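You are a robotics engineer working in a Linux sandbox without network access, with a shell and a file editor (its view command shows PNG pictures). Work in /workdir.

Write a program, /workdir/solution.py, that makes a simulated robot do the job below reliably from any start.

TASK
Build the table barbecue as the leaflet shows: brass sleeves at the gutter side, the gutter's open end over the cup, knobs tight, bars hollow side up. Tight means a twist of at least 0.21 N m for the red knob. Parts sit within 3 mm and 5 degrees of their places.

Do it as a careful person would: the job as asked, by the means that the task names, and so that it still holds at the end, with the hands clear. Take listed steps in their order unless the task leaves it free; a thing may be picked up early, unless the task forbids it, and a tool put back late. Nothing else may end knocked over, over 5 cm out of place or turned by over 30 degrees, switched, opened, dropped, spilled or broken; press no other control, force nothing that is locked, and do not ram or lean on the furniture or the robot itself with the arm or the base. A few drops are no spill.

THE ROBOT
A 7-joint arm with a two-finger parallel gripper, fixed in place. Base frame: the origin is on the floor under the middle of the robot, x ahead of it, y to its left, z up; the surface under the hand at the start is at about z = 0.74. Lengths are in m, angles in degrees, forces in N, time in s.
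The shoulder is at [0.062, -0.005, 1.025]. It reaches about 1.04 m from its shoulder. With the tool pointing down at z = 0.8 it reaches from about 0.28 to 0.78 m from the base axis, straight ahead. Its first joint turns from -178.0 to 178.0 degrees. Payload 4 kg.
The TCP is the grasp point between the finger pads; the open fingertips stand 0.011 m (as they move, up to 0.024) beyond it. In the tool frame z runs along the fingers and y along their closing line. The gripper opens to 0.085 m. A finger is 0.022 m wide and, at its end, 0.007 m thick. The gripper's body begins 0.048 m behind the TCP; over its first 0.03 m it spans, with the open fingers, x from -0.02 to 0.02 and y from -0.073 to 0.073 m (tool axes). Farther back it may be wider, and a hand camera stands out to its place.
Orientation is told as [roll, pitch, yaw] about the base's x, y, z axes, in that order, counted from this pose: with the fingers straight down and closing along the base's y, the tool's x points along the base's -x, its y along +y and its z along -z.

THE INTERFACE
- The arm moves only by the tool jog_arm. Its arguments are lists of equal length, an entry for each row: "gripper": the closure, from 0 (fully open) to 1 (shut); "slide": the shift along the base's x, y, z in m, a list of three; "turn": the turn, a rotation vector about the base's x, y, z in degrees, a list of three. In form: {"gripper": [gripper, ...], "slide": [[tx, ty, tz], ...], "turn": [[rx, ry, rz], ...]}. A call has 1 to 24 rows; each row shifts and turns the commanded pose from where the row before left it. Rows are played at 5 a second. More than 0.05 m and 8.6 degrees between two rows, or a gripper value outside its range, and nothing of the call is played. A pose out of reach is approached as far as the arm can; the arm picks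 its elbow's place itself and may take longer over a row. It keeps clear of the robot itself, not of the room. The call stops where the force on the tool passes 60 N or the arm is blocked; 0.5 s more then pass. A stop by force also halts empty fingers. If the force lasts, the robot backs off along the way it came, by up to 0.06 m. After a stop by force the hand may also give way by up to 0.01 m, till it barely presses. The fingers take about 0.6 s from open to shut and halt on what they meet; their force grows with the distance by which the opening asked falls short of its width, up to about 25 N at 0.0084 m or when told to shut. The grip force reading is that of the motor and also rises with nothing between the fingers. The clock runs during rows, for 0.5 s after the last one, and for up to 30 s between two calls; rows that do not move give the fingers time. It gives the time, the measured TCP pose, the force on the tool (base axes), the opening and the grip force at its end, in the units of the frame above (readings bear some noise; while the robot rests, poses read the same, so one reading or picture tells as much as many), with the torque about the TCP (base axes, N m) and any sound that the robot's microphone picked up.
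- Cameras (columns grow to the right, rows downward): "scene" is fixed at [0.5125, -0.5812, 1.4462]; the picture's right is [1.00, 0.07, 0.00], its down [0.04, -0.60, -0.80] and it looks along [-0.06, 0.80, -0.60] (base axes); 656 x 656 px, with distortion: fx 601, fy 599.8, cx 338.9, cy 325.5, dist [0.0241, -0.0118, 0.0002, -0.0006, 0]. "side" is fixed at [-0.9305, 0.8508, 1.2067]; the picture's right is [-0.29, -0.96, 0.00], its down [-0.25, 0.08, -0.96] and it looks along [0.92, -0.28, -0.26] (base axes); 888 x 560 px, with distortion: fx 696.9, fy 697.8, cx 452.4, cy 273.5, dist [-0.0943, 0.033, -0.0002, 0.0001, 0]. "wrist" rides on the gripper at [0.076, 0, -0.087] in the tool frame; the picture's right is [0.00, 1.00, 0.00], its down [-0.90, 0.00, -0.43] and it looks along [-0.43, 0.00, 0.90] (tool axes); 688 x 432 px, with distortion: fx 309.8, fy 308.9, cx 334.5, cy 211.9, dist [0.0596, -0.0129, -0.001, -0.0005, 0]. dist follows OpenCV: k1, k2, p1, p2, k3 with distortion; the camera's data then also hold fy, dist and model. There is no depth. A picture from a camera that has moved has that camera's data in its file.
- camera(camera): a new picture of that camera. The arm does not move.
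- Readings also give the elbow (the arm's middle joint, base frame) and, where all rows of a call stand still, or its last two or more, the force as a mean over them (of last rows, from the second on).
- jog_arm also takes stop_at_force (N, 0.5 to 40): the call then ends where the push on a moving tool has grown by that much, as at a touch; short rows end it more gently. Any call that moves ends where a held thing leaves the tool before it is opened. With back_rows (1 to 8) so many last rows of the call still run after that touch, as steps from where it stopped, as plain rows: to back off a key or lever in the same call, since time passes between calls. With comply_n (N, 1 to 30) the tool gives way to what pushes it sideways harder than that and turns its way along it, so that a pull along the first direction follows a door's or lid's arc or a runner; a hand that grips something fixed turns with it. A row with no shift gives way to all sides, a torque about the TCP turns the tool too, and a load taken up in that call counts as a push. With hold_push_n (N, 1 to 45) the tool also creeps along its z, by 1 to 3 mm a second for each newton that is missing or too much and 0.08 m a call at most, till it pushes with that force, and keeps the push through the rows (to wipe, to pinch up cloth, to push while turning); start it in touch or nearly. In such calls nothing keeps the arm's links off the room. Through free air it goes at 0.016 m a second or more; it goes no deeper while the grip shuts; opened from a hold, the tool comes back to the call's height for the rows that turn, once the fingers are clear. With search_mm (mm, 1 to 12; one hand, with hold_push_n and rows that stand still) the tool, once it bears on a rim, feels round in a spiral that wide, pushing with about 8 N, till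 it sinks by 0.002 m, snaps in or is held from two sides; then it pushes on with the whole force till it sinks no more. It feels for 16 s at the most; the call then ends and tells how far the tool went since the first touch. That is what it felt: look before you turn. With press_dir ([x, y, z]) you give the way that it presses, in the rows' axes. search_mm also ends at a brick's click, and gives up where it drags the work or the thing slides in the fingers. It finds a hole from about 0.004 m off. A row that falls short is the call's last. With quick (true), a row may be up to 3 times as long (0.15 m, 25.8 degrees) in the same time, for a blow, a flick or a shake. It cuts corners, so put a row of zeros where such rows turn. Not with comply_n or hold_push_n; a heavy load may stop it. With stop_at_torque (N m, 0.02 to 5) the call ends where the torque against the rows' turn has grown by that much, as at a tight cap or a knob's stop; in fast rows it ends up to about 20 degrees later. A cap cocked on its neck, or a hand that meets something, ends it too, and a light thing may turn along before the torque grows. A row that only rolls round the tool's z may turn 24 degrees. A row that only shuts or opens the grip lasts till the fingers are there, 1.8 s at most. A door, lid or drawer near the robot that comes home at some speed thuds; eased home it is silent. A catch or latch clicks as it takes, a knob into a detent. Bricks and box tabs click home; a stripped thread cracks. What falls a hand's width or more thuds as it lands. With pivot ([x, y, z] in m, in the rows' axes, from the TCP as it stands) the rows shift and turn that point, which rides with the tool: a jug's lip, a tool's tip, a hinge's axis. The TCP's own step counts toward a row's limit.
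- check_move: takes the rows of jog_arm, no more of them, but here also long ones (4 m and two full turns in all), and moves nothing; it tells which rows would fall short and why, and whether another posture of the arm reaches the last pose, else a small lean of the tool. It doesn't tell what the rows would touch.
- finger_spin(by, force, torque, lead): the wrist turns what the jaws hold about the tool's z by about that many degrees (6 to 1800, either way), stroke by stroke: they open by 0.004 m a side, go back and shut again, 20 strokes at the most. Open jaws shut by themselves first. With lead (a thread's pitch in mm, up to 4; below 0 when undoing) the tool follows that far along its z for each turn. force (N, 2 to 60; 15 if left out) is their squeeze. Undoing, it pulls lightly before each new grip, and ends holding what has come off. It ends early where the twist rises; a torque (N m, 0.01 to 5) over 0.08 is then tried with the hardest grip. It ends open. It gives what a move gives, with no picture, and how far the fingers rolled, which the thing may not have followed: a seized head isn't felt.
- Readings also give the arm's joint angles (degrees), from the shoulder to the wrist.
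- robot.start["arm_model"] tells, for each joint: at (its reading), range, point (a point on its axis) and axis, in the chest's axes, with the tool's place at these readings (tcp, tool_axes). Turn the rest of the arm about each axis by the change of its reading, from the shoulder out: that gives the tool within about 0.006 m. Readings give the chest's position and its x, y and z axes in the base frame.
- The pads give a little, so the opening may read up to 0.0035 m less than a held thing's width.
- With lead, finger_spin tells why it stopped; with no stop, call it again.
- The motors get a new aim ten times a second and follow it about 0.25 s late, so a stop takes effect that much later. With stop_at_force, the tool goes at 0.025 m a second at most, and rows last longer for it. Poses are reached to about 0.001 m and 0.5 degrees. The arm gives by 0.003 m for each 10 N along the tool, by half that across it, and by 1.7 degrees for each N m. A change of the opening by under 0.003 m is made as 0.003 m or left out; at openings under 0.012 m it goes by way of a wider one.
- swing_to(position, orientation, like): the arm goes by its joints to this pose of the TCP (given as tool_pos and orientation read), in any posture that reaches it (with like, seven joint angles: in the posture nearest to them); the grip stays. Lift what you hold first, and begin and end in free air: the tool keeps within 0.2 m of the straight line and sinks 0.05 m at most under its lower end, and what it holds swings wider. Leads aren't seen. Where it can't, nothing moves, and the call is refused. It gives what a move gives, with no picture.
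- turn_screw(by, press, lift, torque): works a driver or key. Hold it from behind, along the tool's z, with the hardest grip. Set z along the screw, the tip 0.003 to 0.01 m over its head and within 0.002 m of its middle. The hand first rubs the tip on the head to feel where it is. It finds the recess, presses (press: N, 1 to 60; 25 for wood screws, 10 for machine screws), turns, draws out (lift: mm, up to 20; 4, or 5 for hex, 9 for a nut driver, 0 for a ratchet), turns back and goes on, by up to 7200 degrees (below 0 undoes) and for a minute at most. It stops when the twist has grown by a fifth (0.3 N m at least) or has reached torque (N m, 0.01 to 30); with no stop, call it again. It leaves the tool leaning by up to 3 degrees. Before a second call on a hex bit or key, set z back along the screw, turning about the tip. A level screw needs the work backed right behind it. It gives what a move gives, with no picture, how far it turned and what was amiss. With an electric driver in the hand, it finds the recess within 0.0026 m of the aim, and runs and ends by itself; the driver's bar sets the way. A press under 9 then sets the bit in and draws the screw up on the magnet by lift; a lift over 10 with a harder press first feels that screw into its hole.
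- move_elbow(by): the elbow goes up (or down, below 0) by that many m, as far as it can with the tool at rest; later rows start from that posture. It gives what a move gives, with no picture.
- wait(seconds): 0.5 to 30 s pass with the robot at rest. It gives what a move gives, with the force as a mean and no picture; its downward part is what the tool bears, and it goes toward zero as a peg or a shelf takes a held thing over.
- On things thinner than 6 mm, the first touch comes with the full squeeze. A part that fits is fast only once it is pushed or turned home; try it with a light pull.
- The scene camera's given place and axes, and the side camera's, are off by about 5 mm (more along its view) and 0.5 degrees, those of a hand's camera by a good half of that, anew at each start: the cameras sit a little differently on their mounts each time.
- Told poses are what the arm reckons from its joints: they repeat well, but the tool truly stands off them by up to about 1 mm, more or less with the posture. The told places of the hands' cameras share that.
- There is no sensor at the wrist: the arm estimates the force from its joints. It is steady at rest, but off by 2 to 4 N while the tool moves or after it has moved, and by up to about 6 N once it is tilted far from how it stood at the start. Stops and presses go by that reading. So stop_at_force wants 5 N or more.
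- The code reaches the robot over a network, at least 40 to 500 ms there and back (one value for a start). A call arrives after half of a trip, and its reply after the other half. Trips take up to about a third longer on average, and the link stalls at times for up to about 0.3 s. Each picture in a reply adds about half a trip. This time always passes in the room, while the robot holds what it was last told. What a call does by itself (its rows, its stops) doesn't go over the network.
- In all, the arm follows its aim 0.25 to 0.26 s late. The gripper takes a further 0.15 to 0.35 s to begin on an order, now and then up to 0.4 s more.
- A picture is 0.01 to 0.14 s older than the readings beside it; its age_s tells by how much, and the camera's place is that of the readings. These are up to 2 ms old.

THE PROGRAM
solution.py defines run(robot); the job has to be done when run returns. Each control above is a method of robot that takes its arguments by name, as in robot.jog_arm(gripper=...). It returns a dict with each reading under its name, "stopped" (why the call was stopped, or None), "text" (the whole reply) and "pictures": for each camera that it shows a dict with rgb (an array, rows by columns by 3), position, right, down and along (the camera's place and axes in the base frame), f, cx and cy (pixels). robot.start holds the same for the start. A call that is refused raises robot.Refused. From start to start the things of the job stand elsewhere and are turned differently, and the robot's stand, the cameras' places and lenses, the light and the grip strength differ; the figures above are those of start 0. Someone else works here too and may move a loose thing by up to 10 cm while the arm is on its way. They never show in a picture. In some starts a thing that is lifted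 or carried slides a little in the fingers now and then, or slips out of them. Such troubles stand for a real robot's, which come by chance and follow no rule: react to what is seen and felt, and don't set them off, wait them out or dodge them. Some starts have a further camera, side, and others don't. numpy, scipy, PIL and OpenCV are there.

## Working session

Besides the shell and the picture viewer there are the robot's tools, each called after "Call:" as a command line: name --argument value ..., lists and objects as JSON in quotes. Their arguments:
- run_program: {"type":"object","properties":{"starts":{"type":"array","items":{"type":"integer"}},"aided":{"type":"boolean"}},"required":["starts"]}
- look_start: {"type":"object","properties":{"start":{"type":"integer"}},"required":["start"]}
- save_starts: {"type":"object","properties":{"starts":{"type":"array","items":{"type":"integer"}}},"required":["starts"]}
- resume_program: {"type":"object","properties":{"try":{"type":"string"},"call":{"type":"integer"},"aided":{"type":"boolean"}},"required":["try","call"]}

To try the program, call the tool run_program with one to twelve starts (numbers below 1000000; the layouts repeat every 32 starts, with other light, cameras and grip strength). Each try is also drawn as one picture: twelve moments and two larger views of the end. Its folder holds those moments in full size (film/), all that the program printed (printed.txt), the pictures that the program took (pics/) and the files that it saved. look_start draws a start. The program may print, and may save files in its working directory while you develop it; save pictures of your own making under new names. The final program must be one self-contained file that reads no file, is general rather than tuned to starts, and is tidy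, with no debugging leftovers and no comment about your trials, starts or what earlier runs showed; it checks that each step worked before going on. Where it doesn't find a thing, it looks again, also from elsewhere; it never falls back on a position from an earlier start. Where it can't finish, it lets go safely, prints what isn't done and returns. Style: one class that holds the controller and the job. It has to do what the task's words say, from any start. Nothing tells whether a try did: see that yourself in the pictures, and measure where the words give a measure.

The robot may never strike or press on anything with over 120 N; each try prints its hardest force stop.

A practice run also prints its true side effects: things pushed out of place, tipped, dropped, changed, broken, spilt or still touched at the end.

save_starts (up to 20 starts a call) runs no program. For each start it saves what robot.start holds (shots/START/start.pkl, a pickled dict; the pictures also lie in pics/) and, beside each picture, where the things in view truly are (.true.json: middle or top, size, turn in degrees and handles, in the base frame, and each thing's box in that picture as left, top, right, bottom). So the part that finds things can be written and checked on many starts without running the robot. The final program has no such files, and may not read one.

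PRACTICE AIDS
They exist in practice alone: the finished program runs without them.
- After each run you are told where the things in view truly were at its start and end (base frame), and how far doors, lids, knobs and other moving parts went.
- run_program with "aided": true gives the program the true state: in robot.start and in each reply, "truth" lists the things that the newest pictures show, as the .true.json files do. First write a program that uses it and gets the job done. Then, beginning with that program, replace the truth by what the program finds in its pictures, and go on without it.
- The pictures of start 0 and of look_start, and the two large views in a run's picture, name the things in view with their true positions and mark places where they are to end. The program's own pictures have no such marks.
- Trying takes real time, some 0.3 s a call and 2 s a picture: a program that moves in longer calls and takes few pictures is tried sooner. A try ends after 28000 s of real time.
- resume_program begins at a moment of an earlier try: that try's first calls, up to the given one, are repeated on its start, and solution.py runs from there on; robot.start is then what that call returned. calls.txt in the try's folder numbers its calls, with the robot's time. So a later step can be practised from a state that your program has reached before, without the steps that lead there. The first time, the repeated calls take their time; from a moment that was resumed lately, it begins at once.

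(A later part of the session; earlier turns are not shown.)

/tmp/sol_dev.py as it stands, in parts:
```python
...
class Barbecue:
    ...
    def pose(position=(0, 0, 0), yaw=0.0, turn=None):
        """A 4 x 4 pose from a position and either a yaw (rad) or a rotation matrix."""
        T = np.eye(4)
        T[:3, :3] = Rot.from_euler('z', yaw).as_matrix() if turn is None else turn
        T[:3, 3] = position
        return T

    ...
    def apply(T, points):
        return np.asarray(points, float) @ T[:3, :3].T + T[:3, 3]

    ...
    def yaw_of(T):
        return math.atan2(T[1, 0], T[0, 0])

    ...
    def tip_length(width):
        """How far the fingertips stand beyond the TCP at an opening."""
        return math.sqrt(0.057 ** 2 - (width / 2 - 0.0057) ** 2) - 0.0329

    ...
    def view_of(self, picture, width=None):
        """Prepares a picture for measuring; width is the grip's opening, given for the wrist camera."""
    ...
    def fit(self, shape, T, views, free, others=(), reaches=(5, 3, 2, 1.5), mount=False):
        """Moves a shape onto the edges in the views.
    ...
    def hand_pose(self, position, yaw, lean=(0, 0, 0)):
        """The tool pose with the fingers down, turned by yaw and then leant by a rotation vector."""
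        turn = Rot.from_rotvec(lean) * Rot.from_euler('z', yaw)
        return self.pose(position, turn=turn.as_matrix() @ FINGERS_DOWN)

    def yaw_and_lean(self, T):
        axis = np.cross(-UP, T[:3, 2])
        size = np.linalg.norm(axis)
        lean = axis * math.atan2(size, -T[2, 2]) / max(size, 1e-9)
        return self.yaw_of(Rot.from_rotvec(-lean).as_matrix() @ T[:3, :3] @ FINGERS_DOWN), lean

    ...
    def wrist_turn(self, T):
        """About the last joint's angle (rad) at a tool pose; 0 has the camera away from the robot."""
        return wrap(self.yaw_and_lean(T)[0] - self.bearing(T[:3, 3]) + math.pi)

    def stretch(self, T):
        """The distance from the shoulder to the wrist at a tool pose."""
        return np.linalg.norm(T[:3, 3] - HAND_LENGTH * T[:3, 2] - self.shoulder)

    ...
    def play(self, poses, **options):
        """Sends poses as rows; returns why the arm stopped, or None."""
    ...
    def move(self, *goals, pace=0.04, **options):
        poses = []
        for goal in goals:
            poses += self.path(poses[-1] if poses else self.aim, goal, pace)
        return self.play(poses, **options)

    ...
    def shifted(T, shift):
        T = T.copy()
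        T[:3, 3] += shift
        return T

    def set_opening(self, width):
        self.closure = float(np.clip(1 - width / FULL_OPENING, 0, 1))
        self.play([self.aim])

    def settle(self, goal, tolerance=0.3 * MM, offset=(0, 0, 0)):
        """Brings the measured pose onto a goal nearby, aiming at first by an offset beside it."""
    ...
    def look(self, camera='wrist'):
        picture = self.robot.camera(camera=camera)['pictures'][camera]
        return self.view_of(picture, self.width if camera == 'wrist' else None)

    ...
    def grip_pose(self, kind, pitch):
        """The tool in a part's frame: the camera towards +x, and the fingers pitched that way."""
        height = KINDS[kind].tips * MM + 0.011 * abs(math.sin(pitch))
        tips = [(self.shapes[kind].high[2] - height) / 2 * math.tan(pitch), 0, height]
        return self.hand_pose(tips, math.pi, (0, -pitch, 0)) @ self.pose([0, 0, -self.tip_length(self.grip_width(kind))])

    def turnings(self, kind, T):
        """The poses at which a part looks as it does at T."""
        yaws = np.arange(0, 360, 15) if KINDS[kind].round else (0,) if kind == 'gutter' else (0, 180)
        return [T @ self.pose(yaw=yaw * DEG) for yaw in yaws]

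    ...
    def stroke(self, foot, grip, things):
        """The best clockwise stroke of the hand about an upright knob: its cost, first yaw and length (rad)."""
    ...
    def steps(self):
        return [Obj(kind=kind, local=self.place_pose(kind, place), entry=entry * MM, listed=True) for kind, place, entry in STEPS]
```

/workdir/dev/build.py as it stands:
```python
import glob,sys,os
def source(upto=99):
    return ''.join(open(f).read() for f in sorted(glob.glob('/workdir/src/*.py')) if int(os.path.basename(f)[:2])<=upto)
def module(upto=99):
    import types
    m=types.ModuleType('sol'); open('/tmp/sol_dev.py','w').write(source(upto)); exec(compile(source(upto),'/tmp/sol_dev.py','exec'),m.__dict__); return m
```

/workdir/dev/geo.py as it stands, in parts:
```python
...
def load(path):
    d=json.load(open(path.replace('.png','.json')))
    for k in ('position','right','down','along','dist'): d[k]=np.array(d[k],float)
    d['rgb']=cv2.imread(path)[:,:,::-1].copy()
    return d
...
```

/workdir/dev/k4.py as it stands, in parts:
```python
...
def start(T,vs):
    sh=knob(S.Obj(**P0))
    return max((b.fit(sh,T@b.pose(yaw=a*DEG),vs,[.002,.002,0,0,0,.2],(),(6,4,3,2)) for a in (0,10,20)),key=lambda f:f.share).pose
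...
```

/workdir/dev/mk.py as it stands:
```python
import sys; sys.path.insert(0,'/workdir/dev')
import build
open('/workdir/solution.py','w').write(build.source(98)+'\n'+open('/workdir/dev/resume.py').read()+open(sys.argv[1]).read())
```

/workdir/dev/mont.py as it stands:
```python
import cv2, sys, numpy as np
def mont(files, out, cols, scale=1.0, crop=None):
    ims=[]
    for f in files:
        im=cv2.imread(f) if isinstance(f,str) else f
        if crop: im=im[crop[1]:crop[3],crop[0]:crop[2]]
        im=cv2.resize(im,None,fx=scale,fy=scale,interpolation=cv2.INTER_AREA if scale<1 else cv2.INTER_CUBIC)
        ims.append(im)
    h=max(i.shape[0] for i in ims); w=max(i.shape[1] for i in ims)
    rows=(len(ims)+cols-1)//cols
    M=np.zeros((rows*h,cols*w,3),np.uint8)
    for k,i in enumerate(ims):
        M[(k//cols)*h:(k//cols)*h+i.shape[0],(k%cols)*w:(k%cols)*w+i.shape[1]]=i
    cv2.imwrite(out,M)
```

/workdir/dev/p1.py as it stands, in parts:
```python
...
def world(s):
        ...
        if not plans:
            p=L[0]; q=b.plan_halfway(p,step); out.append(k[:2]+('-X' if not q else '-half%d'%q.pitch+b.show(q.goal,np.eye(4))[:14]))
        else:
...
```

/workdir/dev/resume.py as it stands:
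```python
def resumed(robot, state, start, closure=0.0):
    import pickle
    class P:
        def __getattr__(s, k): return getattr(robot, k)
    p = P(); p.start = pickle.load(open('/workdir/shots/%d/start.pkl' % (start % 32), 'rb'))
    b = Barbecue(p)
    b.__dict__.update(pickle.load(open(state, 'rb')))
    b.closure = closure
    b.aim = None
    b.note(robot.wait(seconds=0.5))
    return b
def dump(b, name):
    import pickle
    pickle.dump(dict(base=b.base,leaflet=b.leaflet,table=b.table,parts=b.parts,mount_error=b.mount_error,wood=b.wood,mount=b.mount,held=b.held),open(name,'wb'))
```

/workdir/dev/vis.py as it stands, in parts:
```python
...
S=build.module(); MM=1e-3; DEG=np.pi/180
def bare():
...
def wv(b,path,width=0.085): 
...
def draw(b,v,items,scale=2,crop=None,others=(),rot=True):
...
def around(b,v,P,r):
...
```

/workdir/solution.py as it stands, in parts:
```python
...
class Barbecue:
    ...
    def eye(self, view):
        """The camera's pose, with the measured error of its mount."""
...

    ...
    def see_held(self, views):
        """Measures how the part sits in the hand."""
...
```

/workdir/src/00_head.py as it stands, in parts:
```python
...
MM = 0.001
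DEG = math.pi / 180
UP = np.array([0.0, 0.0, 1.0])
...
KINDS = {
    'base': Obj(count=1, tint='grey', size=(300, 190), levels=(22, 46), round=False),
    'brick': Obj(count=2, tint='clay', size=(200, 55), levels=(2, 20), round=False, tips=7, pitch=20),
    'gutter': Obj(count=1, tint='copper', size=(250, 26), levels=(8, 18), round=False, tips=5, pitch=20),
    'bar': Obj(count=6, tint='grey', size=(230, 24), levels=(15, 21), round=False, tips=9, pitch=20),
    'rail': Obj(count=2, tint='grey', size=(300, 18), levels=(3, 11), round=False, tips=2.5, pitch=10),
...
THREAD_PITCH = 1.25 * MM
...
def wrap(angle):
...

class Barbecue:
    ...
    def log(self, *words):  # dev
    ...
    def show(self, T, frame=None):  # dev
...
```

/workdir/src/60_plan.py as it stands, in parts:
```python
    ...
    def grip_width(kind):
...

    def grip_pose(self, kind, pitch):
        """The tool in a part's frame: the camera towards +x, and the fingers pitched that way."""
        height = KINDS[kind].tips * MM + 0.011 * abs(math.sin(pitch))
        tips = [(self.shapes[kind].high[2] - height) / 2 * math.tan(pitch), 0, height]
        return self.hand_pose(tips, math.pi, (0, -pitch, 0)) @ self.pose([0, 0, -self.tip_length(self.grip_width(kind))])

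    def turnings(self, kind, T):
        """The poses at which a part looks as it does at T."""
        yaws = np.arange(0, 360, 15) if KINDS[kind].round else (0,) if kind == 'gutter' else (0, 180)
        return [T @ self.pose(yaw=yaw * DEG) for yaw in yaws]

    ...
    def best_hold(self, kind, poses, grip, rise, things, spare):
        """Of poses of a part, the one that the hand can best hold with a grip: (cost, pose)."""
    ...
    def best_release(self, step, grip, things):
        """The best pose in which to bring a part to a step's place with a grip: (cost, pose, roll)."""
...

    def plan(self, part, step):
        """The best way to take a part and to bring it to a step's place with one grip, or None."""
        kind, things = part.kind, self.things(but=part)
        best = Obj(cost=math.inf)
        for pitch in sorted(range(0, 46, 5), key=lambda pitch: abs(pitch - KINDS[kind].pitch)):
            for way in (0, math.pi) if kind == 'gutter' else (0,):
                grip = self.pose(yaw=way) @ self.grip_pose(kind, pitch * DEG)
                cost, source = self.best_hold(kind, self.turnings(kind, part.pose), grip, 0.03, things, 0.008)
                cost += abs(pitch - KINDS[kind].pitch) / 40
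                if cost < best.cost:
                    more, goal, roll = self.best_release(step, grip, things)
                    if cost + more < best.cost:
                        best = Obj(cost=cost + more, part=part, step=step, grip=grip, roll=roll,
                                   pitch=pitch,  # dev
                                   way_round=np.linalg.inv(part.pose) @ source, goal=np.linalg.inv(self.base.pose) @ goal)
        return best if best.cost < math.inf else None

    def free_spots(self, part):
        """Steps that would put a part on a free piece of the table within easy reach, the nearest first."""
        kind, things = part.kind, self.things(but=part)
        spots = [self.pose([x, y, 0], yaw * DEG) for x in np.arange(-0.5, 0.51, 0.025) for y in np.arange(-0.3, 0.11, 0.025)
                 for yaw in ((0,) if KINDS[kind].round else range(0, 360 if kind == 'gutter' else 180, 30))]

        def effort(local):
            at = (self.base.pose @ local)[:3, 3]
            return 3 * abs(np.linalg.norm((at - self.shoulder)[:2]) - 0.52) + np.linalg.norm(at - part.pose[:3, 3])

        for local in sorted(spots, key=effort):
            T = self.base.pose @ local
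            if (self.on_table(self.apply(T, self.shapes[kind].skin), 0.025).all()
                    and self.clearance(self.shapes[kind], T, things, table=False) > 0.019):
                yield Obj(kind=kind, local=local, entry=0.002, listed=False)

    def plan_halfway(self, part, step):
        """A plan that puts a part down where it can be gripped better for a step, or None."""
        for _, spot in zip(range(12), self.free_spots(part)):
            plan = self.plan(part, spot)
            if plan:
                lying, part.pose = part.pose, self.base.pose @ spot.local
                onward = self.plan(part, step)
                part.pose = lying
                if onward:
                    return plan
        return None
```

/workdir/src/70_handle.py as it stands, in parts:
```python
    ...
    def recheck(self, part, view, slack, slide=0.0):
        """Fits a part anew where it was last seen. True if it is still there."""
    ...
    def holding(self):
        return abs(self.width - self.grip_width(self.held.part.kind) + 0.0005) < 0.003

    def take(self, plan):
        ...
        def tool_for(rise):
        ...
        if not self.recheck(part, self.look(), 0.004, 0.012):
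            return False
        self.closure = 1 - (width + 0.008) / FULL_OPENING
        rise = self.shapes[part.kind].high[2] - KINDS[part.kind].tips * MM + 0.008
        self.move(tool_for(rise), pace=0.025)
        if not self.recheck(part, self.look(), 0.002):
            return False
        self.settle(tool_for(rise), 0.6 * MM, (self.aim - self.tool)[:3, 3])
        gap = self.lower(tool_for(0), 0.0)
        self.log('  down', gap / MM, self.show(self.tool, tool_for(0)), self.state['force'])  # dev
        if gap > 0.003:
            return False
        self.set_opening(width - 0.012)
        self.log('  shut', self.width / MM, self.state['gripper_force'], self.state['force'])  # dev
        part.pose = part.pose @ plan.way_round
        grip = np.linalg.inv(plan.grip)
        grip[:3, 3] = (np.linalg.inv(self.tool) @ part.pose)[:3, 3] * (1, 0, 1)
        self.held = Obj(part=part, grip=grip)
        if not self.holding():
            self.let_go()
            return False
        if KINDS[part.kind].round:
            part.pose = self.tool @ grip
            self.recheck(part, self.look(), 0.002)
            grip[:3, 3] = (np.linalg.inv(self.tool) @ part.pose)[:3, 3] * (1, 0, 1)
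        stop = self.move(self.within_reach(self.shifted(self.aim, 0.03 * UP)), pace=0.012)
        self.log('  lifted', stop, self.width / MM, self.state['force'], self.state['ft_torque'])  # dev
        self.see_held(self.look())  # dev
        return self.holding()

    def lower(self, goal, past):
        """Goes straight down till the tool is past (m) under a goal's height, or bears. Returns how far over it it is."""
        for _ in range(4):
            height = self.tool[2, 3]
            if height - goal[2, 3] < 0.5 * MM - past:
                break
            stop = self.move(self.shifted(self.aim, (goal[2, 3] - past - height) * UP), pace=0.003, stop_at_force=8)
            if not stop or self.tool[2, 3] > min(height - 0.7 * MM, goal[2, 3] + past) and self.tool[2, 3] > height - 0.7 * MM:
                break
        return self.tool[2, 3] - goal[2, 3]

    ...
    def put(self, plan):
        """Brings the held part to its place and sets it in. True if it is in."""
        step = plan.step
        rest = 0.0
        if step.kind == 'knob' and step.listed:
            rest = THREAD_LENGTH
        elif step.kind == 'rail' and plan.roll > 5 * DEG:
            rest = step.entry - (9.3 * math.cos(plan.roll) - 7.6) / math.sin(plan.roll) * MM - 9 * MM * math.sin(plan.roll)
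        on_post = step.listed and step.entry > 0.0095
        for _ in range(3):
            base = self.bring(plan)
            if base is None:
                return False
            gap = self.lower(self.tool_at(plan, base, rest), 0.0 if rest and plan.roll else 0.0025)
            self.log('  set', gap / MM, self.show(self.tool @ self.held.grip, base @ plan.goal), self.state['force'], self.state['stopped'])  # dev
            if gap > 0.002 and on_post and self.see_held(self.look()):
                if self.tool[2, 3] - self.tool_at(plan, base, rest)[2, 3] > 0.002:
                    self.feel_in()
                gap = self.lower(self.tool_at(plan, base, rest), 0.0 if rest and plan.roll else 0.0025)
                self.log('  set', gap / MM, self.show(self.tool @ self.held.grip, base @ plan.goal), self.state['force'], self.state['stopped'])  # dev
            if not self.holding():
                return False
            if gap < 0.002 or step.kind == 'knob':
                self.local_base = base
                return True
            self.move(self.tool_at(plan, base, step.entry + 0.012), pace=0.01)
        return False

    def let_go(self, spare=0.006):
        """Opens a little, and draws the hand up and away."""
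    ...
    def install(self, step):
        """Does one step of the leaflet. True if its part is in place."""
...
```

```bash
cd /workdir/dev; cat > p2.py <<'E'
from p1 import *
for s in (3,17,27,9):
    b=world(s)
    for step in b.steps()[:8]:
        L=[p for p in b.parts if p.kind==step.kind and p.place is None]
        if L: L[0].place=step; L[0].pose=b.base.pose@step.local
    print(s,'shoulder in base',(b.apply(np.linalg.inv(b.base.pose),b.shoulder)/MM).round())
    for p in b.parts:
        if p.kind=='rail':
            print('  ',b.show(p.pose),'r %.3f'%np.linalg.norm((p.pose[:3,3]-b.shoulder)[:2]))
            for T in b.turnings('rail',p.pose):
                print('     ',[ '%.3f/%d'%(b.stretch(T@b.grip_pose('rail',a*DEG)),b.wrist_turn(T@b.grip_pose('rail',a*DEG))/DEG) for a in (0,15,30,45,60)])
E
python p2.py
```

```text
3 shoulder in base [ -49. -704.  285.]
   [401.1 -125.1 0.0 | 0.00 0.00 90.00] r 0.734
      ['0.735/37', '0.670/38', '0.612/38', '0.569/38', '0.548/38']
      ['0.735/-142', '0.803/-142', '0.869/-142', '0.929/-142', '0.981/-142']
   [478.9 36.1 0.0 | 0.00 0.00 92.00] r 0.909
      ['0.911/37', '0.845/37', '0.786/37', '0.739/38', '0.713/38']
      ['0.911/-142', '0.979/-142', '1.045/-142', '1.104/-143', '1.154/-143']
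17 shoulder in base [-130. -671.  285.]
   [373.6 -144.5 0.0 | 0.00 0.00 88.00] r 0.728
      ['0.730/41', '0.669/41', '0.615/42', '0.577/42', '0.559/42']
      ['0.730/-138', '0.795/-138', '0.858/-138', '0.916/-138', '0.966/-139']
   [481.1 -144.5 0.0 | 0.00 0.00 117.00] r 0.806
      ['0.808/76', '0.792/76', '0.784/76', '0.785/77', '0.796/77']
      ['0.808/-103', '0.832/-104', '0.860/-104', '0.892/-104', '0.923/-104']
27 shoulder in base [ -99. -606.  285.]
   [401.7 -126.6 0.0 | 0.00 0.00 90.00] r 0.693
      ['0.695/46', '0.639/46', '0.592/46', '0.559/47', '0.547/47']
      ['0.695/-133', '0.756/-134', '0.816/-134', '0.872/-134', '0.920/-134']
   [560.8 -84.9 0.0 | 0.00 0.00 -42.00] r 0.841
      ['0.842/-80', '0.832/-80', '0.829/-80', '0.835/-81', '0.848/-81']
      ['0.842/99', '0.860/100', '0.883/100', '0.910/100', '0.938/100']
9 shoulder in base [-109. -544.  285.]
   [524.7 -147.3 0.0 | 0.00 0.00 -68.00] r 0.748
      ['0.750/-100', '0.769/-100', '0.794/-100', '0.822/-101', '0.853/-101']
      ['0.750/79', '0.739/80', '0.737/80', '0.745/81', '0.760/81']
   [421.7 -103.3 0.0 | 0.00 0.00 94.00] r 0.690
      ['0.692/54', '0.646/54', '0.609/54', '0.587/55', '0.582/55']
      ['0.692/-125', '0.744/-126', '0.798/-126', '0.848/-126', '0.894/-126']
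```

```bash
cd /workdir; python - <<'E'
p='src/60_plan.py'; s=open(p).read()
a=s.index("    def grip_pose"); e=s.index("    def turnings")
s=s[:a]+'''    def grip_pose(self, kind, pitch, cant=0.0):
        """The tool in a part's frame: the camera towards +x, the fingers pitched that way and canted about x."""
        width = self.grip_width(kind)
        height = max(KINDS[kind].tips * MM, (width / 2 + 0.0115) * abs(math.sin(cant)) + 1.5 * MM) + 0.011 * math.sin(pitch)
        tips = self.pose([(self.shapes[kind].high[2] - height) / 2 * math.tan(pitch), 0, height],
                         turn=Rot.from_euler('x', cant).as_matrix())
        return tips @ self.hand_pose([0, 0, 0], math.pi, (0, -pitch, 0)) @ self.pose([0, 0, -self.tip_length(width)])

'''+s[e:]
a=s.index("    def plan(self"); e=s.index("    def free_spots")
s=s[:a]+'''    def plan(self, part, step):
        """The best way to take a part and to bring it to a step's place with one grip, or None.

        Only a part that is merely put down elsewhere may be gripped at a cant.
        """
        kind, things = part.kind, self.things(but=part)
        cants = (0,) if step.listed or KINDS[kind].round else (0, 8, -8, 15, -15, 22, -22, 28, -28)
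        grips = [(abs(pitch - KINDS[kind].pitch) / 40 + abs(cant) / 8, pitch, cant, way)
                 for pitch in range(0, 46, 5) for cant in cants for way in ((0, 180) if kind == 'gutter' else (0,))]
        best = Obj(cost=math.inf)
        for cost, pitch, cant, way in sorted(grips):
            grip = self.pose(yaw=way * DEG) @ self.grip_pose(kind, pitch * DEG, cant * DEG)
            taking, source = self.best_hold(kind, self.turnings(kind, part.pose), grip, 0.03, things, 0.008)
            if cost + taking < best.cost:
                placing, goal, roll = self.best_release(step, grip, things)
                if cost + taking + placing < best.cost:
                    best = Obj(cost=cost + taking + placing, part=part, step=step, grip=grip, cant=cant, roll=roll,
                               pitch=pitch,  # dev
                               way_round=np.linalg.inv(part.pose) @ source, goal=np.linalg.inv(self.base.pose) @ goal)
        return best if best.cost < math.inf else None

'''+s[e:]
s=s.replace("""        for _, spot in zip(range(12), self.free_spots(part)):""","""        for _, spot in zip(range(30), self.free_spots(part)):""")
open(p,'w').write(s)
p='src/70_handle.py'; s=open(p).read()
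s=s.replace("""        return abs(self.width - self.grip_width(self.held.part.kind) + 0.0005) < 0.003
""","""        return abs(self.width - self.grip_width(self.held.part.kind)) < 0.005
""")
s=s.replace("gap = self.lower(tool_for(0), 0.0)","gap = self.lower(tool_for(0), 0.003 if plan.cant else 0.0)")
s=s.replace("""        grip[:3, 3] = (np.linalg.inv(self.tool) @ part.pose)[:3, 3] * (1, 0, 1)
        self.held = Obj(part=part, grip=grip)
        if not self.holding():
            self.let_go()
            return False
        if KINDS[part.kind].round:
            part.pose = self.tool @ grip
            self.recheck(part, self.look(), 0.002)
            grip[:3, 3] = (np.linalg.inv(self.tool) @ part.pose)[:3, 3] * (1, 0, 1)
""","""        self.held = Obj(part=part, grip=grip)
        if not self.holding():
            return False
        if KINDS[part.kind].round:
            self.recheck(part, self.look(), 0.002)
        grip[::2, 3] = (np.linalg.inv(self.tool) @ part.pose)[::2, 3]
""")
s=s.replace("if not stop or self.tool[2, 3] > min(height - 0.7 * MM, goal[2, 3] + past) and self.tool[2, 3] > height - 0.7 * MM:","if not stop or self.tool[2, 3] > min(height - 0.7 * MM, math.inf) or self.tool[2, 3] < goal[2, 3] + MM:")
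s=s.replace("min(height - 0.7 * MM, math.inf)","height - 0.7 * MM")
s=s.replace("if gap < 0.002 or step.kind == 'knob':","if gap < 0.002 or step.kind == 'knob' or not step.listed:")
open(p,'w').write(s)
E
cd dev; (python p1.py 3 9 > /tmp/a.txt 2>&1 &) ; sed -i "s/'-half%d'%q.pitch+b.show(q.goal,np.eye(4))\[:14\]/'-half%dc%d'%(q.pitch,q.cant)+b.show(q.goal,np.eye(4))/" p1.py; python p1.py 17 27; sleep 5; cat /tmp/a.txt
cd ..; cat > dev/x6.py <<'E'
def run(robot):
    b=resumed(robot,'/workdir/runs/011_start1/state9.pkl',1)
    b.trace=False; b.probe=True
    b.install(b.steps()[10])
    dump(b,'state.pkl')
    L=b.last
    def st(tag): b.log(tag,'w %.1f'%(b.width/MM),b.show(b.tool@np.linalg.inv(L.grip)),'lag %.1f'%(wrap(b.yaw_and_lean(b.tool)[0]-b.yaw_and_lean(b.aim)[0])/DEG),b.state['force'],b.state['ft_torque'],b.state['stopped'])
    st('stopped'); b.log(b.state['text'])
    def phase():
        v=b.look()
        f=max((b.fit(b.shapes['knob'],b.pose(L.foot,a*DEG),[v],[.001,.001,.001,.01,.01,.2],(),(8,5,3,2,1.5)) for a in (0,10,20)),key=lambda f:f.share)
        b.log('   phase %.1f'%(b.yaw_of(np.linalg.inv(b.base.pose)@f.pose)/DEG%30),f.share,b.show(f.pose))
    phase()
    for k in range(25):
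        b.play([b.pose(b.aim[:3,3],turn=Rot.from_euler('z',-2*DEG).as_matrix()@b.aim[:3,:3])]); st('step')
        if 'crack' in b.state['text'] or 'sound' in b.state['text']: b.log(b.state['text'][-300:])
        if k%3==2: phase()
E
python dev/mk.py dev/x6.py
```

```text
17 br20 br20 cu15 gu20 br10 br10 bl15 bl25 ra15r8 ra-half15c-15[150.0 -225.0 0.0 | 0.00 0.00 0.00] kn20/120 kn30/100 kn10/180 kn10/180 ba20 ba20 ba20 ba20 ba20 ba20 9
27 br20 br20 cu15 gu20 br10 br10 bl10 bl10 ra10 ra-half10c28[300.0 -275.0 0.0 | 0.00 0.00 0.00] kn10/180 kn10/120 kn10/180 kn10/180 ba20 ba20 ba20 ba20 ba20 ba20 8
3 br20r5 br20 cu30 gu20 br10 br10 bl25 bl25 ra10r14 ra-half45c-8[150.0 -225.0 0.0 | 0.00 0.00 0.00] kn30/100 kn35/100 kn10/180 kn10/180 ba20 ba20 ba20 ba20 ba20 ba20 9
9 br20 br20 cu10 gu20 br20 br10 bl10 bl15 ra10 ra-half10c-8[325.0 -250.0 0.0 | 0.00 0.00 0.00] kn10/180 kn10/180 kn15/180 kn15/180 ba20 ba20 ba20 ba20 ba15 ba15 9
```

Call:
resume_program --try "011_start1" --call 325

```text
start 1: the program ran to its end; ended at 539 s after 96 calls; force stops 0; side effects: grill knob11 is still touched; picture: runs/014_start1/film.png
truly, at the start (base frame, m): firebrick middle [0.522, 0.131, 0.751], turned 47.0 degrees; firebrick middle [0.578, 0.035, 0.751], turned 44.0 degrees; fat cup middle [0.743, 0.193, 0.757], turned 118.0 degrees; fat gutter middle [0.337, 0.262, 0.75], turned -45.0 degrees; notched rail middle [0.647, 0.021, 0.748], turned 45.0 degrees; short brass sleeve middle [0.182, 0.291, 0.751], turned -131.0 degrees; short brass sleeve middle [0.19, 0.348, 0.751], turned 143.0 degrees; notched rail middle [0.706, -0.079, 0.748], turned 13.0 degrees; long black sleeve middle [0.375, 0.161, 0.756], turned 28.0 degrees; long black sleeve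 middle [0.442, 0.145, 0.756], turned 36.0 degrees; grill bar middle [0.22, 0.457, 0.751], turned -44.0 degrees; grill bar middle [0.202, 0.513, 0.751], turned -43.0 degrees; grill bar middle [0.122, 0.497, 0.751], turned -44.0 degrees; grill bar middle [0.09, 0.534, 0.751], turned -41.0 degrees; grill bar middle [0.071, 0.599, 0.751], turned -45.0 degrees; grill bar middle [0.008, 0.659, 0.751], turned -51.0 degrees
truly, at the end (base frame, m): firebrick middle [0.489, 0.417, 0.775], turned -45.0 degrees; firebrick middle [0.43, 0.36, 0.775], turned -45.0 degrees; fat cup middle [0.467, 0.21, 0.766], turned 163.0 degrees; fat gutter middle [0.377, 0.307, 0.8], turned -45.0 degrees; notched rail middle [0.402, 0.332, 0.82], turned -45.0 degrees; short brass sleeve middle [0.498, 0.237, 0.801], turned 97.0 degrees; short brass sleeve middle [0.307, 0.428, 0.801], turned 127.0 degrees; notched rail middle [0.516, 0.446, 0.83], turned -45.0 degrees; long black sleeve middle [0.611, 0.349, 0.806], turned -26.0 degrees; long black sleeve middle [0.42, 0.54, 0.806], turned 82.0 degrees; grill bar middle [0.22, 0.457, 0.751], turned -44.0 degrees; grill bar middle [0.202, 0.513, 0.751], turned -43.0 degrees; grill bar middle [0.122, 0.497, 0.751], turned -44.0 degrees; grill bar middle [0.09, 0.534, 0.751], turned -41.0 degrees; grill bar middle [0.071, 0.599, 0.751], turned -45.0 degrees; grill bar middle [0.008, 0.659, 0.751], turned -51.0 degrees
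```

```bash
cd /workdir; cut -c1-190 runs/014_start1/log.txt
```

```text
 403.6 STEP knob [-135.0 80.0 98.0 | 0.00 0.00 -168.39] pitch 10 roll 0 cost 0.000 from [249.1 76.1 -0.0 | 0.00 0.00 -0.00]
 408.2   recheck 0.667 87 [-1.5 -1.8 0.0 | 0.00 -0.00 -0.00] 
 410.3   recheck 0.698 136 [0.2 0.2 0.0 | 0.00 0.00 -0.00] 
 415.9   down 0.654 [-0.0 0.0 -0.7 | 0.03 0.00 -0.18] [-0.2, -0.7, -0.5]
 417.1   shut 27.600 43.900 [-0.1, -0.6, -0.5]
 417.1   recheck 0.576 142 [-0.6 0.1 0.0 | -0.00 -0.00 0.00] 
 418.6   lifted None 27.600 [0.1, -1.9, -1.0] [0.2, -0.05, -0.01]
 418.6   held 0.646 142 [1.7 -0.1 0.1 | -0.01 -0.31 -0.00] px 3.780 
 426.6   carried None 27.600
 426.6   held 0.571 142 [-0.5 0.0 -0.8 | -0.21 -0.33 -0.00] px 0.689 
 426.6   base 0.712 461 [-0.8 -0.4 -0.1 | -0.01 0.00 -0.03]
 430.6   held 0.585 142 [-0.7 0.1 -1.2 | -0.09 -0.37 -0.00] px 0.773 
 430.6   base 0.673 439 [-0.7 -0.2 -0.2 | -0.01 -0.00 -0.01]
 434.4   over [0.7 -0.2 13.7 | -0.31 0.09 0.13] [0.4, -0.6, -1.3]
 435.6   set -0.171 [-0.6 -0.3 7.8 | -0.21 0.09 0.14] [2.1, -2.3, 1.9] None
 440.9   stroke 180 w 27.6 [-135.7 79.9 104.8 | -0.11 -0.11 11.36] [2.0, -1.6, 2.2] [0.12, 0.31, 0.04] None
 444.7   base 0.741 541 [-0.8 -0.1 0.5 | -0.01 0.00 0.01]
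 444.7   started 0.638 [-0.4 -0.8 7.3 | 0.04 -0.06 45.27]
 457.7   at [-1.6 -0.4 -0.8] [0.8, -0.3, -0.2]
 457.7   knob 0.666 [0.7 -0.4 0.5 | 0.11 0.30 -0.00] [-134.9 80.1 105.6 | 0.11 0.30 45.28]
 463.9   stroke 180 w 26.9 [-135.8 80.1 105.0 | 0.10 -0.10 11.48] [0.5, 2.2, -1.2] [0.08, -0.06, 0.12] None
 472.9   at [-0.9 -0.9 -0.8] [2.1, -0.8, 0.2]
 478.5   stroke 180 w 25.9 [-136.1 80.0 104.3 | 0.20 0.10 11.58] [0.4, 0.4, -0.9] [0.0, -0.04, 0.04] None
 486.8   at [-1.1 -0.7 -1.8] [0.6, 0.2, -0.5]
 492.7   stroke 180 w 25.9 [-134.8 80.2 103.0 | 0.30 -0.10 11.58] [3.3, -0.3, 0.7] [-0.08, 0.05, 0.2] None
 500.9   at [-1.  -0.8 -2.5] [0.2, -0.5, 0.2]
 507.2   stroke 180 w 25.9 [-135.7 80.1 101.8 | 0.30 0.10 11.68] [1.7, -0.4, -2.4] [0.07, 0.19, 0.04] None
 514.4   at [-1.  -0.8 -2.5] [2.3, -0.7, 0.7]
 514.4   knob 0.624 [0.9 -0.5 0.4 | -0.09 0.34 -0.00] [-134.6 80.1 103.0 | -0.09 0.34 45.28]
 518.4   stroke 62 w 25.9 [-135.8 80.4 102.5 | 0.30 -0.10 129.98] [1.0, -1.0, 0.5] [0.24, 0.02, 0.18] stopped in row 10: the torque grew by the amount asked; the commanded pose is now the me
 518.4 stopped w 25.9 [-135.8 80.4 102.5 | 0.30 -0.10 129.98] lag 0.0 [1.0, -1.0, 0.5] [0.24, 0.02, 0.18] stopped in row 10: the torque grew by the amount asked; the commanded pose is now th
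 518.4 time: 518.4
tool_pos: [0.4202, 0.5419, 0.87]
orientation: [-0.3, 0.1, -95.3]
force: [1.0, -1.0, 0.5]
ft_torque: [0.24, 0.02, 0.18]
gripper_width: 0.0259
gripper_force: 39.9
joint angles: [69.7, 58.5, 38.1, 50.6, -32.6, 79.3, 44.1]
elbow: [0.192, 0.3362, 1.2419]
joints allow a turn about the tool's z of: [230.0, -150.0]
chest position: [-0.0001, 0.0001, 1.0249]
chest axes: [[1.0, 0.0, 0.0], [0.0, 1.0, 0.0], [0.0, 0.0, 1.0]]
stopped in row 10: the torque grew by the amount asked; the commanded pose is now the measured one
 518.4    phase 17.7 0.700 [-134.9 79.3 103.0 | 0.14 0.04 47.65]
 519.4 step w 25.9 [-135.7 80.4 102.5 | 0.30 -0.10 127.78] lag -0.2 [1.1, -1.5, 0.5] [0.26, 0.07, 0.19] None
 520.1 step w 25.9 [-135.7 80.4 102.5 | 0.30 -0.10 125.98] lag 0.0 [1.6, -2.3, -0.3] [0.41, 0.08, 0.17] None
 520.9 step w 25.9 [-135.7 80.4 102.4 | 0.30 -0.10 123.88] lag -0.1 [0.8, -1.6, 0.7] [0.28, 0.08, 0.18] None
 520.9    phase 11.0 0.689 [-135.1 79.4 103.4 | 0.12 0.21 41.05]
 521.8 step w 25.9 [-135.7 80.4 102.4 | 0.30 -0.10 122.08] lag 0.1 [0.5, -1.2, 0.8] [0.18, 0.0, 0.14] None
 522.6 step w 25.9 [-135.7 80.4 102.4 | 0.30 -0.10 120.08] lag 0.1 [0.5, -0.9, 0.9] [0.08, -0.01, 0.08] None
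 523.3 step w 25.9 [-135.7 80.4 102.4 | 0.30 -0.10 117.78] lag -0.2 [0.9, -0.8, 0.2] [0.0, 0.05, 0.04] None
 523.3    phase 6.0 0.685 [-135.0 79.1 103.5 | -0.00 0.13 36.01]
 524.3 step w 25.9 [-135.7 80.4 102.4 | 0.30 -0.10 116.08] lag 0.1 [1.3, -1.3, 0.3] [0.07, 0.09, 0.06] None
 525.0 step w 25.9 [-135.6 80.4 102.4 | 0.30 -0.10 113.78] lag -0.2 [0.9, -1.0, 0.0] [0.07, -0.02, 0.01] None
 525.8 step w 25.9 [-135.6 80.4 102.4 | 0.30 -0.10 111.98] lag 0.0 [0.3, -0.4, -0.5] [-0.03, -0.07, 0.13] None
 525.8    phase 0.1 0.702 [-134.8 79.1 103.3 | 0.21 -0.00 60.09]
 526.7 step w 25.9 [-135.6 80.4 102.4 | 0.30 -0.10 109.78] lag -0.2 [0.3, 0.1, -0.4] [-0.07, -0.1, 0.17] None
 527.5 step w 25.9 [-135.6 80.4 102.4 | 0.30 -0.10 108.18] lag 0.2 [-0.4, 0.6, 0.0] [-0.11, -0.2, 0.16] None
 528.2 step w 25.9 [-135.5 80.5 102.4 | 0.30 -0.10 105.78] lag -0.2 [0.7, 0.3, -0.3] [-0.07, 0.0, 0.06] None
 528.2    phase 23.9 0.725 [-135.2 79.2 103.6 | 0.21 -0.09 53.88]
 529.1 step w 25.9 [-135.5 80.5 102.4 | 0.30 -0.10 103.78] lag -0.2 [1.1, 0.9, -1.3] [-0.21, 0.06, 0.09] None
 529.9 step w 25.9 [-135.5 80.5 102.4 | 0.30 -0.10 101.98] lag 0.0 [1.5, -0.2, -2.2] [-0.03, 0.05, 0.11] None
 530.7 step w 25.9 [-135.5 80.5 102.4 | 0.30 -0.10 100.08] lag 0.1 [1.4, -0.4, -1.3] [0.03, 0.12, 0.13] None
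 530.7    phase 17.4 0.705 [-135.3 79.2 103.6 | 0.01 -0.02 47.39]
 531.6 step w 25.9 [-135.5 80.5 102.4 | 0.30 -0.10 98.08] lag 0.1 [1.6, -0.9, -0.9] [0.14, 0.21, 0.14] None
 532.4 step w 25.9 [-135.5 80.5 102.4 | 0.30 -0.10 96.08] lag 0.1 [0.5, -1.1, -1.0] [0.23, 0.07, 0.13] None
 533.1 step w 25.9 [-135.5 80.5 102.3 | 0.30 -0.10 93.78] lag -0.2 [0.2, -1.3, -0.8] [0.3, 0.05, 0.07] None
 533.1    phase 10.7 0.706 [-135.5 79.0 103.5 | 0.06 -0.01 40.74]
 534.1 step w 25.9 [-135.5 80.5 102.3 | 0.30 -0.10 92.18] lag 0.2 [0.1, -0.4, -1.4] [0.16, 0.0, 0.1] None
 534.8 step w 25.9 [-135.5 80.5 102.3 | 0.30 -0.10 89.78] lag -0.2 [-0.4, 0.1, -1.4] [0.05, -0.14, 0.09] None
 535.6 step w 25.9 [-135.5 80.5 102.3 | 0.30 -0.10 87.98] lag 0.0 [0.4, 0.4, -0.2] [-0.03, 0.02, 0.09] None
 535.6    phase 5.0 0.658 [-135.5 79.0 103.5 | 0.09 -0.05 65.00]
 536.5 step w 25.9 [-135.5 80.5 102.3 | 0.30 -0.10 85.68] lag -0.3 [0.2, -0.1, -0.8] [-0.02, -0.09, 0.05] None
 537.3 step w 25.9 [-135.4 80.4 102.3 | 0.30 -0.10 83.88] lag -0.1 [0.4, -0.1, -1.3] [-0.02, -0.05, 0.07] None
 538.0 step w 25.9 [-135.4 80.4 102.3 | 0.30 -0.10 82.18] lag 0.2 [0.5, -0.2, -0.9] [-0.09, -0.05, 0.02] None
 538.0    phase 29.5 0.661 [-135.5 79.0 103.4 | 0.09 -0.10 59.48]
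 538.9 step w 25.9 [-135.4 80.5 102.3 | 0.30 -0.10 79.88] lag -0.1 [0.4, -0.6, -1.3] [0.02, -0.07, 0.13] None
```

```bash
cd /workdir; ls runs/014_start1/pics | grep png | head -12 | tr '\n' ' '; cd dev; python - <<'E'
from vis import *
fs=sorted(glob.glob('/workdir/runs/014_start1/pics/*wrist.png'))
ims=[cv2.rotate(cv2.imread(f)[175:295,275:395],cv2.ROTATE_180) for f in fs[3:7]]
ims=[cv2.resize(i,None,fx=3,fy=3,interpolation=cv2.INTER_CUBIC) for i in ims]
for i in ims:
    for y in range(0,360,30): cv2.line(i,(170,y),(190,y),(0,255,0),1)
mont(ims,'/workdir/v/a.png',4)
E
```

```text
365_wrist.png 368_wrist.png 370_wrist.png 377_wrist.png 379_wrist.png 383_wrist.png 388_wrist.png 398_wrist.png 406_wrist.png 430_wrist.png 432_wrist.png 436_wrist.png 
```

View /workdir/v/a.png

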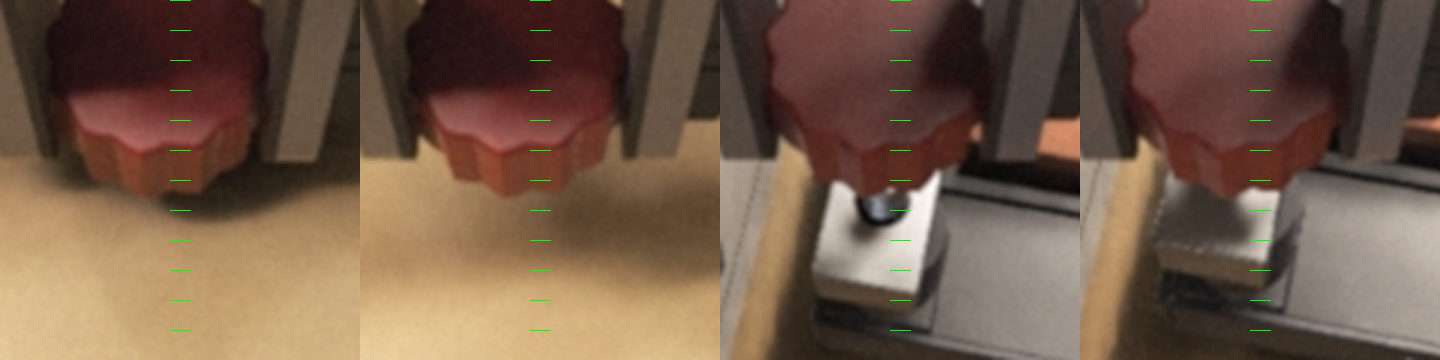

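```bash
cd /workdir/dev; cat > k7.py <<'E'
from vis import *
import pickle
st=pickle.load(open('/workdir/runs/011_start1/state9.pkl','rb'))
b=bare(); b.__dict__.update(st)
fs=sorted(glob.glob('/workdir/runs/014_start1/pics/*wrist.png'))
ims=[]
for f,w in zip(fs[2:7],(.036,.0276,.0276,.0276,.0276)):
    v=wv(b,f,w)
    R=[]
    for z in (0.024,0.028) if w<.03 else (0.05,0.053):
      for x in (-.003,0,.003):
        for a in (0,10,20):
            T=b.pose(b.apply(v.tool,[x-0.002,0,z]),a*DEG)
            R.append(b.fit(b.shapes['knob'],T,[v],[.003,.002,.003,.003,.003,.2],(),(8,5,3,2,1.5)))
    R.sort(key=lambda f:-f.share)
    print(f[-13:],b.show(v.tool),[('%.2f'%g.share,(b.apply(np.linalg.inv(v.tool),g.pose[:3,3])/MM).round(1).tolist(),'z %.1f'%((g.pose[2,3]-.74)/MM)) for g in R[:12:4]])
    ims.append(draw(b,v,[(b.shapes['knob'],R[0].pose)],3,around(b,v,R[0].pose[:3,3]+[0,0,.012],55)))
mont(ims,'/workdir/v/a.png',5)
E
python k7.py
```

```text
370_wrist.png [247.0 71.2 54.1 | -179.87 -9.78 74.79] [('0.72', [-5.6, -0.1, 53.2], 'z 0.7'), ('0.71', [-5.6, -0.1, 53.3], 'z 0.6'), ('0.70', [-5.5, -0.1, 53.1], 'z 0.9')]
377_wrist.png [246.3 70.0 29.5 | 179.99 -9.88 75.17] [('0.57', [-0.6, 0.1, 29.1], 'z 0.6'), ('0.54', [-0.5, 0.1, 29.0], 'z 0.8'), ('0.30', [-1.9, 0.2, 29.6], 'z 0.0')]
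379_wrist.png [246.1 70.2 59.8 | 179.98 -9.91 75.19] [('0.62', [-0.8, 0.1, 29.4], 'z 30.8'), ('0.61', [-0.8, 0.1, 29.3], 'z 30.9'), ('0.59', [-0.6, 0.1, 29.1], 'z 31.1')]
383_wrist.png [-130.7 81.3 157.7 | -179.65 -9.53 -168.75] [('0.53', [-0.8, 0.1, 29.2], 'z 128.8'), ('0.47', [-0.7, 0.2, 29.2], 'z 128.9'), ('0.25', [0.6, -0.4, 27.2], 'z 131.0')]
388_wrist.png [-131.6 79.2 144.3 | -179.68 -9.52 -168.79] [('0.58', [-1.0, 0.1, 29.5], 'z 115.0'), ('0.56', [-1.5, 0.1, 30.1], 'z 114.3'), ('0.42', [0.2, -0.4, 27.0], 'z 117.6')]
```

View /workdir/v/a.png

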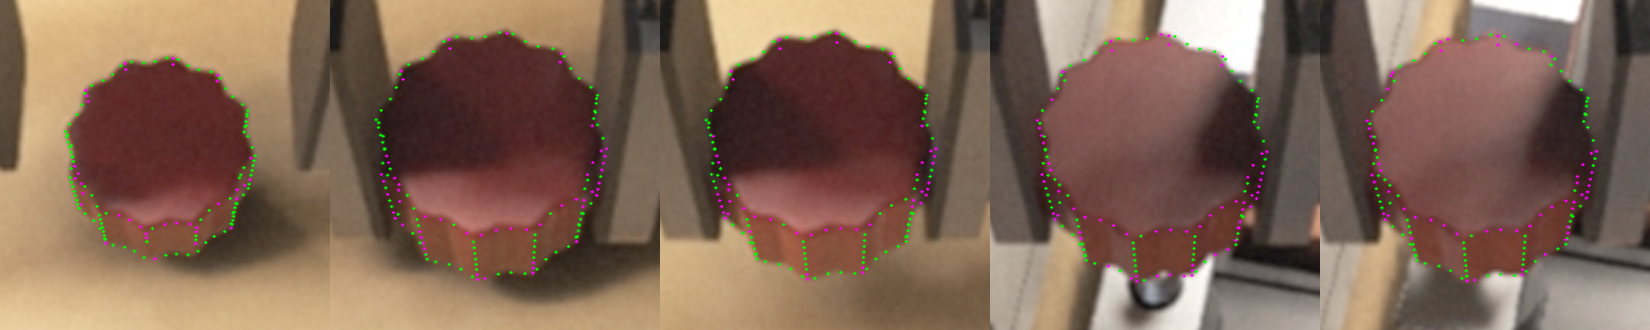

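```bash
cd /workdir/dev; cat > k8.py <<'E'
from vis import *
import pickle
st=pickle.load(open('/workdir/runs/011_start1/state9.pkl','rb'))
b=bare(); b.__dict__.update(st)
fs=sorted(glob.glob('/workdir/runs/014_start1/pics/*wrist.png'))
part=[p for p in b.parts if p.kind=='knob' and abs(b.apply(np.linalg.inv(b.base.pose),p.pose[:3,3])[0]-.249)<.01][0]
b.recheck(part,wv(b,fs[1],.085),.004); print(b.show(part.pose))
b.recheck(part,wv(b,fs[2],.036),.002); print(b.show(part.pose))
part.pose=part.pose@b.pose(yaw=75*DEG)
v=wv(b,fs[3],.0276)
b.recheck(part,v,.002); print(b.show(part.pose), b.show(part.pose,v.tool))
b.held=S.Obj(part=part,grip=np.linalg.inv(v.tool)@part.pose); b.width=.0276
b.see_held(wv(b,fs[4],.0276))
print(b.show(b.mount,np.eye(4)),b.show(bare().mount,np.eye(4)))
E
python k8.py; grep -n "grip\[" ../solution.py; sed -n '/def take/,/def lower/p' ../solution.py | sed -n '20,40p'
```

```text
  recheck 0.67 87 [-1.5 -1.8 0.0 | 0.00 -0.00 -0.00] 
[247.5 74.2 -0.0 | 0.00 0.00 -0.00]
  recheck 0.70 136 [0.2 0.2 0.0 | 0.00 0.00 -0.00] 
[247.7 74.4 -0.0 | 0.00 0.00 -0.00]
  recheck 0.58 142 [-0.6 0.1 0.0 | -0.00 -0.00 0.00] 
[247.4 73.8 -0.0 | 0.00 -0.00 75.00] [-1.1 0.1 29.7 | 179.98 -9.88 0.17]
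  held 0.66 142 [0.0 -0.0 -0.1 | 0.05 -0.43 -0.00] px 0.14 
[77.0 -0.2 -86.8 | -25.46 -0.03 89.96] [75.6 0.5 -86.5 | -25.50 0.00 90.00]
1028:        grip[::2, 3] = (np.linalg.inv(self.tool) @ part.pose)[::2, 3]
        if gap > 0.003:
            return False
        self.set_opening(width - 0.012)
        self.log('  shut', self.width / MM, self.state['gripper_force'], self.state['force'])  # dev
        part.pose = part.pose @ plan.way_round
        grip = np.linalg.inv(plan.grip)
        self.held = Obj(part=part, grip=grip)
        if not self.holding():
            return False
        if KINDS[part.kind].round:
            self.recheck(part, self.look(), 0.002)
        grip[::2, 3] = (np.linalg.inv(self.tool) @ part.pose)[::2, 3]
        stop = self.move(self.within_reach(self.shifted(self.aim, 0.03 * UP)), pace=0.012)
        self.log('  lifted', stop, self.width / MM, self.state['force'], self.state['ft_torque'])  # dev
        self.see_held(self.look())  # dev
        return self.holding()

    def lower(self, goal, past):
```

```bash
cd /workdir/dev; cat > k9.py <<'E'
from vis import *
import pickle
st=pickle.load(open('/workdir/runs/011_start1/state9.pkl','rb'))
b=bare(); b.__dict__.update(st)
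fs=sorted(glob.glob('/workdir/runs/014_start1/pics/*wrist.png'))
T=b.pose([0.4202, 0.5419, 0.87],turn=Rot.from_euler('xyz',[-0.3, 0.1, -95.3],degrees=True).as_matrix()@S.FINGERS_DOWN)
for f in fs[9:11]:
    v=wv(b,f); print(b.show(v.told,T))
print(open(fs[10][:-3]+'json').read())
for s in range(8):
    d=pickle.load(open('/workdir/shots/%d/start.pkl'%s,'rb'))
    T=b.pose(d['tool_pos'],turn=Rot.from_euler('xyz',d['orientation'],degrees=True).as_matrix()@S.FINGERS_DOWN)
    print(s,b.show(b.view_of(d['pictures']['wrist']).told,T),d['tool_pos'],d['orientation'],d['pictures']['wrist']['position'])
E
python k9.py
```

```text
[35.9 -68.7 -86.5 | -25.85 -0.04 28.31]
[76.0 -0.8 -86.7 | -25.52 0.03 89.95]
{"position": [0.4269, 0.6175, 0.9568], "right": [0.9958, -0.0915, -0.0047], "down": [-0.0807, -0.8996, 0.4293], "along": [-0.0435, -0.4272, -0.9032], "f": 309.8, "cx": 334.5, "cy": 211.9, "fy": 308.9, "dist": [0.0596, -0.0129, -0.001, -0.0005, 0], "model": "radial", "age_s": 0.116}
0 [75.6 0.5 -86.5 | -25.51 0.02 89.97] [0.3747, 0.2275, 1.003] [0.0, 0.0, 0.0] [0.2991 0.228  1.0895]
1 [77.0 -0.2 -86.8 | -25.46 -0.03 89.96] [0.3106, 0.3126, 1.0641] [0.0, 0.0, 0.0] [0.2336 0.3124 1.1509]
2 [76.6 -0.7 -86.8 | -25.50 0.00 90.00] [0.0934, 0.4756, 1.0111] [0.0, 0.0, 0.1] [0.0168 0.4748 1.0979]
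3 [76.4 0.8 -86.7 | -25.53 -0.00 90.05] [0.2643, 0.3761, 1.0512] [0.0, 0.0, 0.0] [0.1879 0.3769 1.1379]
4 [76.4 -0.6 -87.1 | -25.44 -0.05 89.97] [0.4543, 0.0726, 1.0793] [0.1, -0.1, -0.1] [0.3777 0.072  1.1663]
5 [77.0 0.4 -86.6 | -25.52 -0.09 90.01] [0.2944, 0.3532, 1.0233] [0.1, 0.0, 0.0] [0.2174 0.3534 1.1099]
6 [75.8 0.4 -86.9 | -25.39 0.07 89.97] [0.4598, 0.0159, 1.0895] [0.0, -0.1, 0.0] [0.3838 0.0163 1.1763]
7 [76.3 -0.7 -86.6 | -25.55 0.10 89.90] [0.4579, -0.0411, 1.0897] [-0.1, 0.0, -0.1] [ 0.3816 -0.0415  1.1763]
```

```bash
cd /workdir; tail -5 runs/014_start1/calls.txt; cat > dev/x7.py <<'E'
def run(robot):
    b=resumed(robot,'/workdir/runs/014_start1/state.pkl',1,1-0.016/0.085)
    b.trace=False
    nominal=b.pose([0.0764,0,-0.08675],turn=b.mount[:3,:3])
    step=b.steps()[10]; seat=(b.base.pose@step.local)[:3,3]
    grip=b.grip_pose('knob',0.0); part=min((p for p in b.parts if p.kind=='knob'),key=lambda p:np.linalg.norm(p.pose[:3,3]-seat))
    foot=(b.tool@np.linalg.inv(grip))[:3,3]
    _,yaw,length=b.stroke(seat,grip,b.things(but=part))
    def st(tag): b.log(tag,'w %.1f'%(b.width/MM),b.show(b.tool@np.linalg.inv(grip)),'lag %.1f'%(wrap(b.yaw_and_lean(b.tool)[0]-b.yaw_and_lean(b.aim)[0])/DEG),b.state['force'],b.state['ft_torque'],b.state['stopped'])
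    def phase():
        v=b.look()
        f=max((b.fit(b.shapes['knob'],b.pose(foot,a*DEG),[v],[.001,.001,.001,.01,.01,.2],(),(8,5,3,2,1.5)) for a in (0,10,20)),key=lambda f:f.share)
        b.log('   phase %.1f'%(b.yaw_of(np.linalg.inv(b.base.pose)@f.pose)/DEG%30),f.share,b.show(f.pose),'delta',(((v.told@np.linalg.inv(nominal))-b.tool)[:3,3]/MM).round(1))
    offset=(b.aim-b.tool)[:3,3]
    for k in range(12):
        b.set_opening(0.04)
        start=b.pose(foot,yaw)@grip
        b.move(b.shifted(start,offset)); b.settle(start,.5*MM,offset); offset=(b.aim-start)[:3,3]
        phase()
        n=22; sink=THREAD_PITCH/2*UP
        b.closure=1-0.016/0.085
        stop=b.play([b.pose(foot+offset-t*sink,yaw-t*length)@grip for t in np.arange(n+1)/n],stop_at_torque=0.35)
        st('stroke'); phase()
        foot[2]=max(seat[2],foot[2]-THREAD_PITCH/2)
        if stop: break
    for k in range(24):
        b.play([b.pose(b.aim[:3,3],turn=Rot.from_euler('z',-2*DEG).as_matrix()@b.aim[:3,:3])]); st('step')
        if 'crack' in b.state['text'] or 'sound' in b.state['text']: b.log(b.state['text'][-300:])
        if k%2==1: phase()
    b.log([k for k in b.state])
E
python dev/mk.py dev/x7.py
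```

```text
417 536.5 s jog_arm
418 537.3 s jog_arm
419 538.0 s jog_arm
420 538.1 s camera
421 538.9 s jog_arm
```

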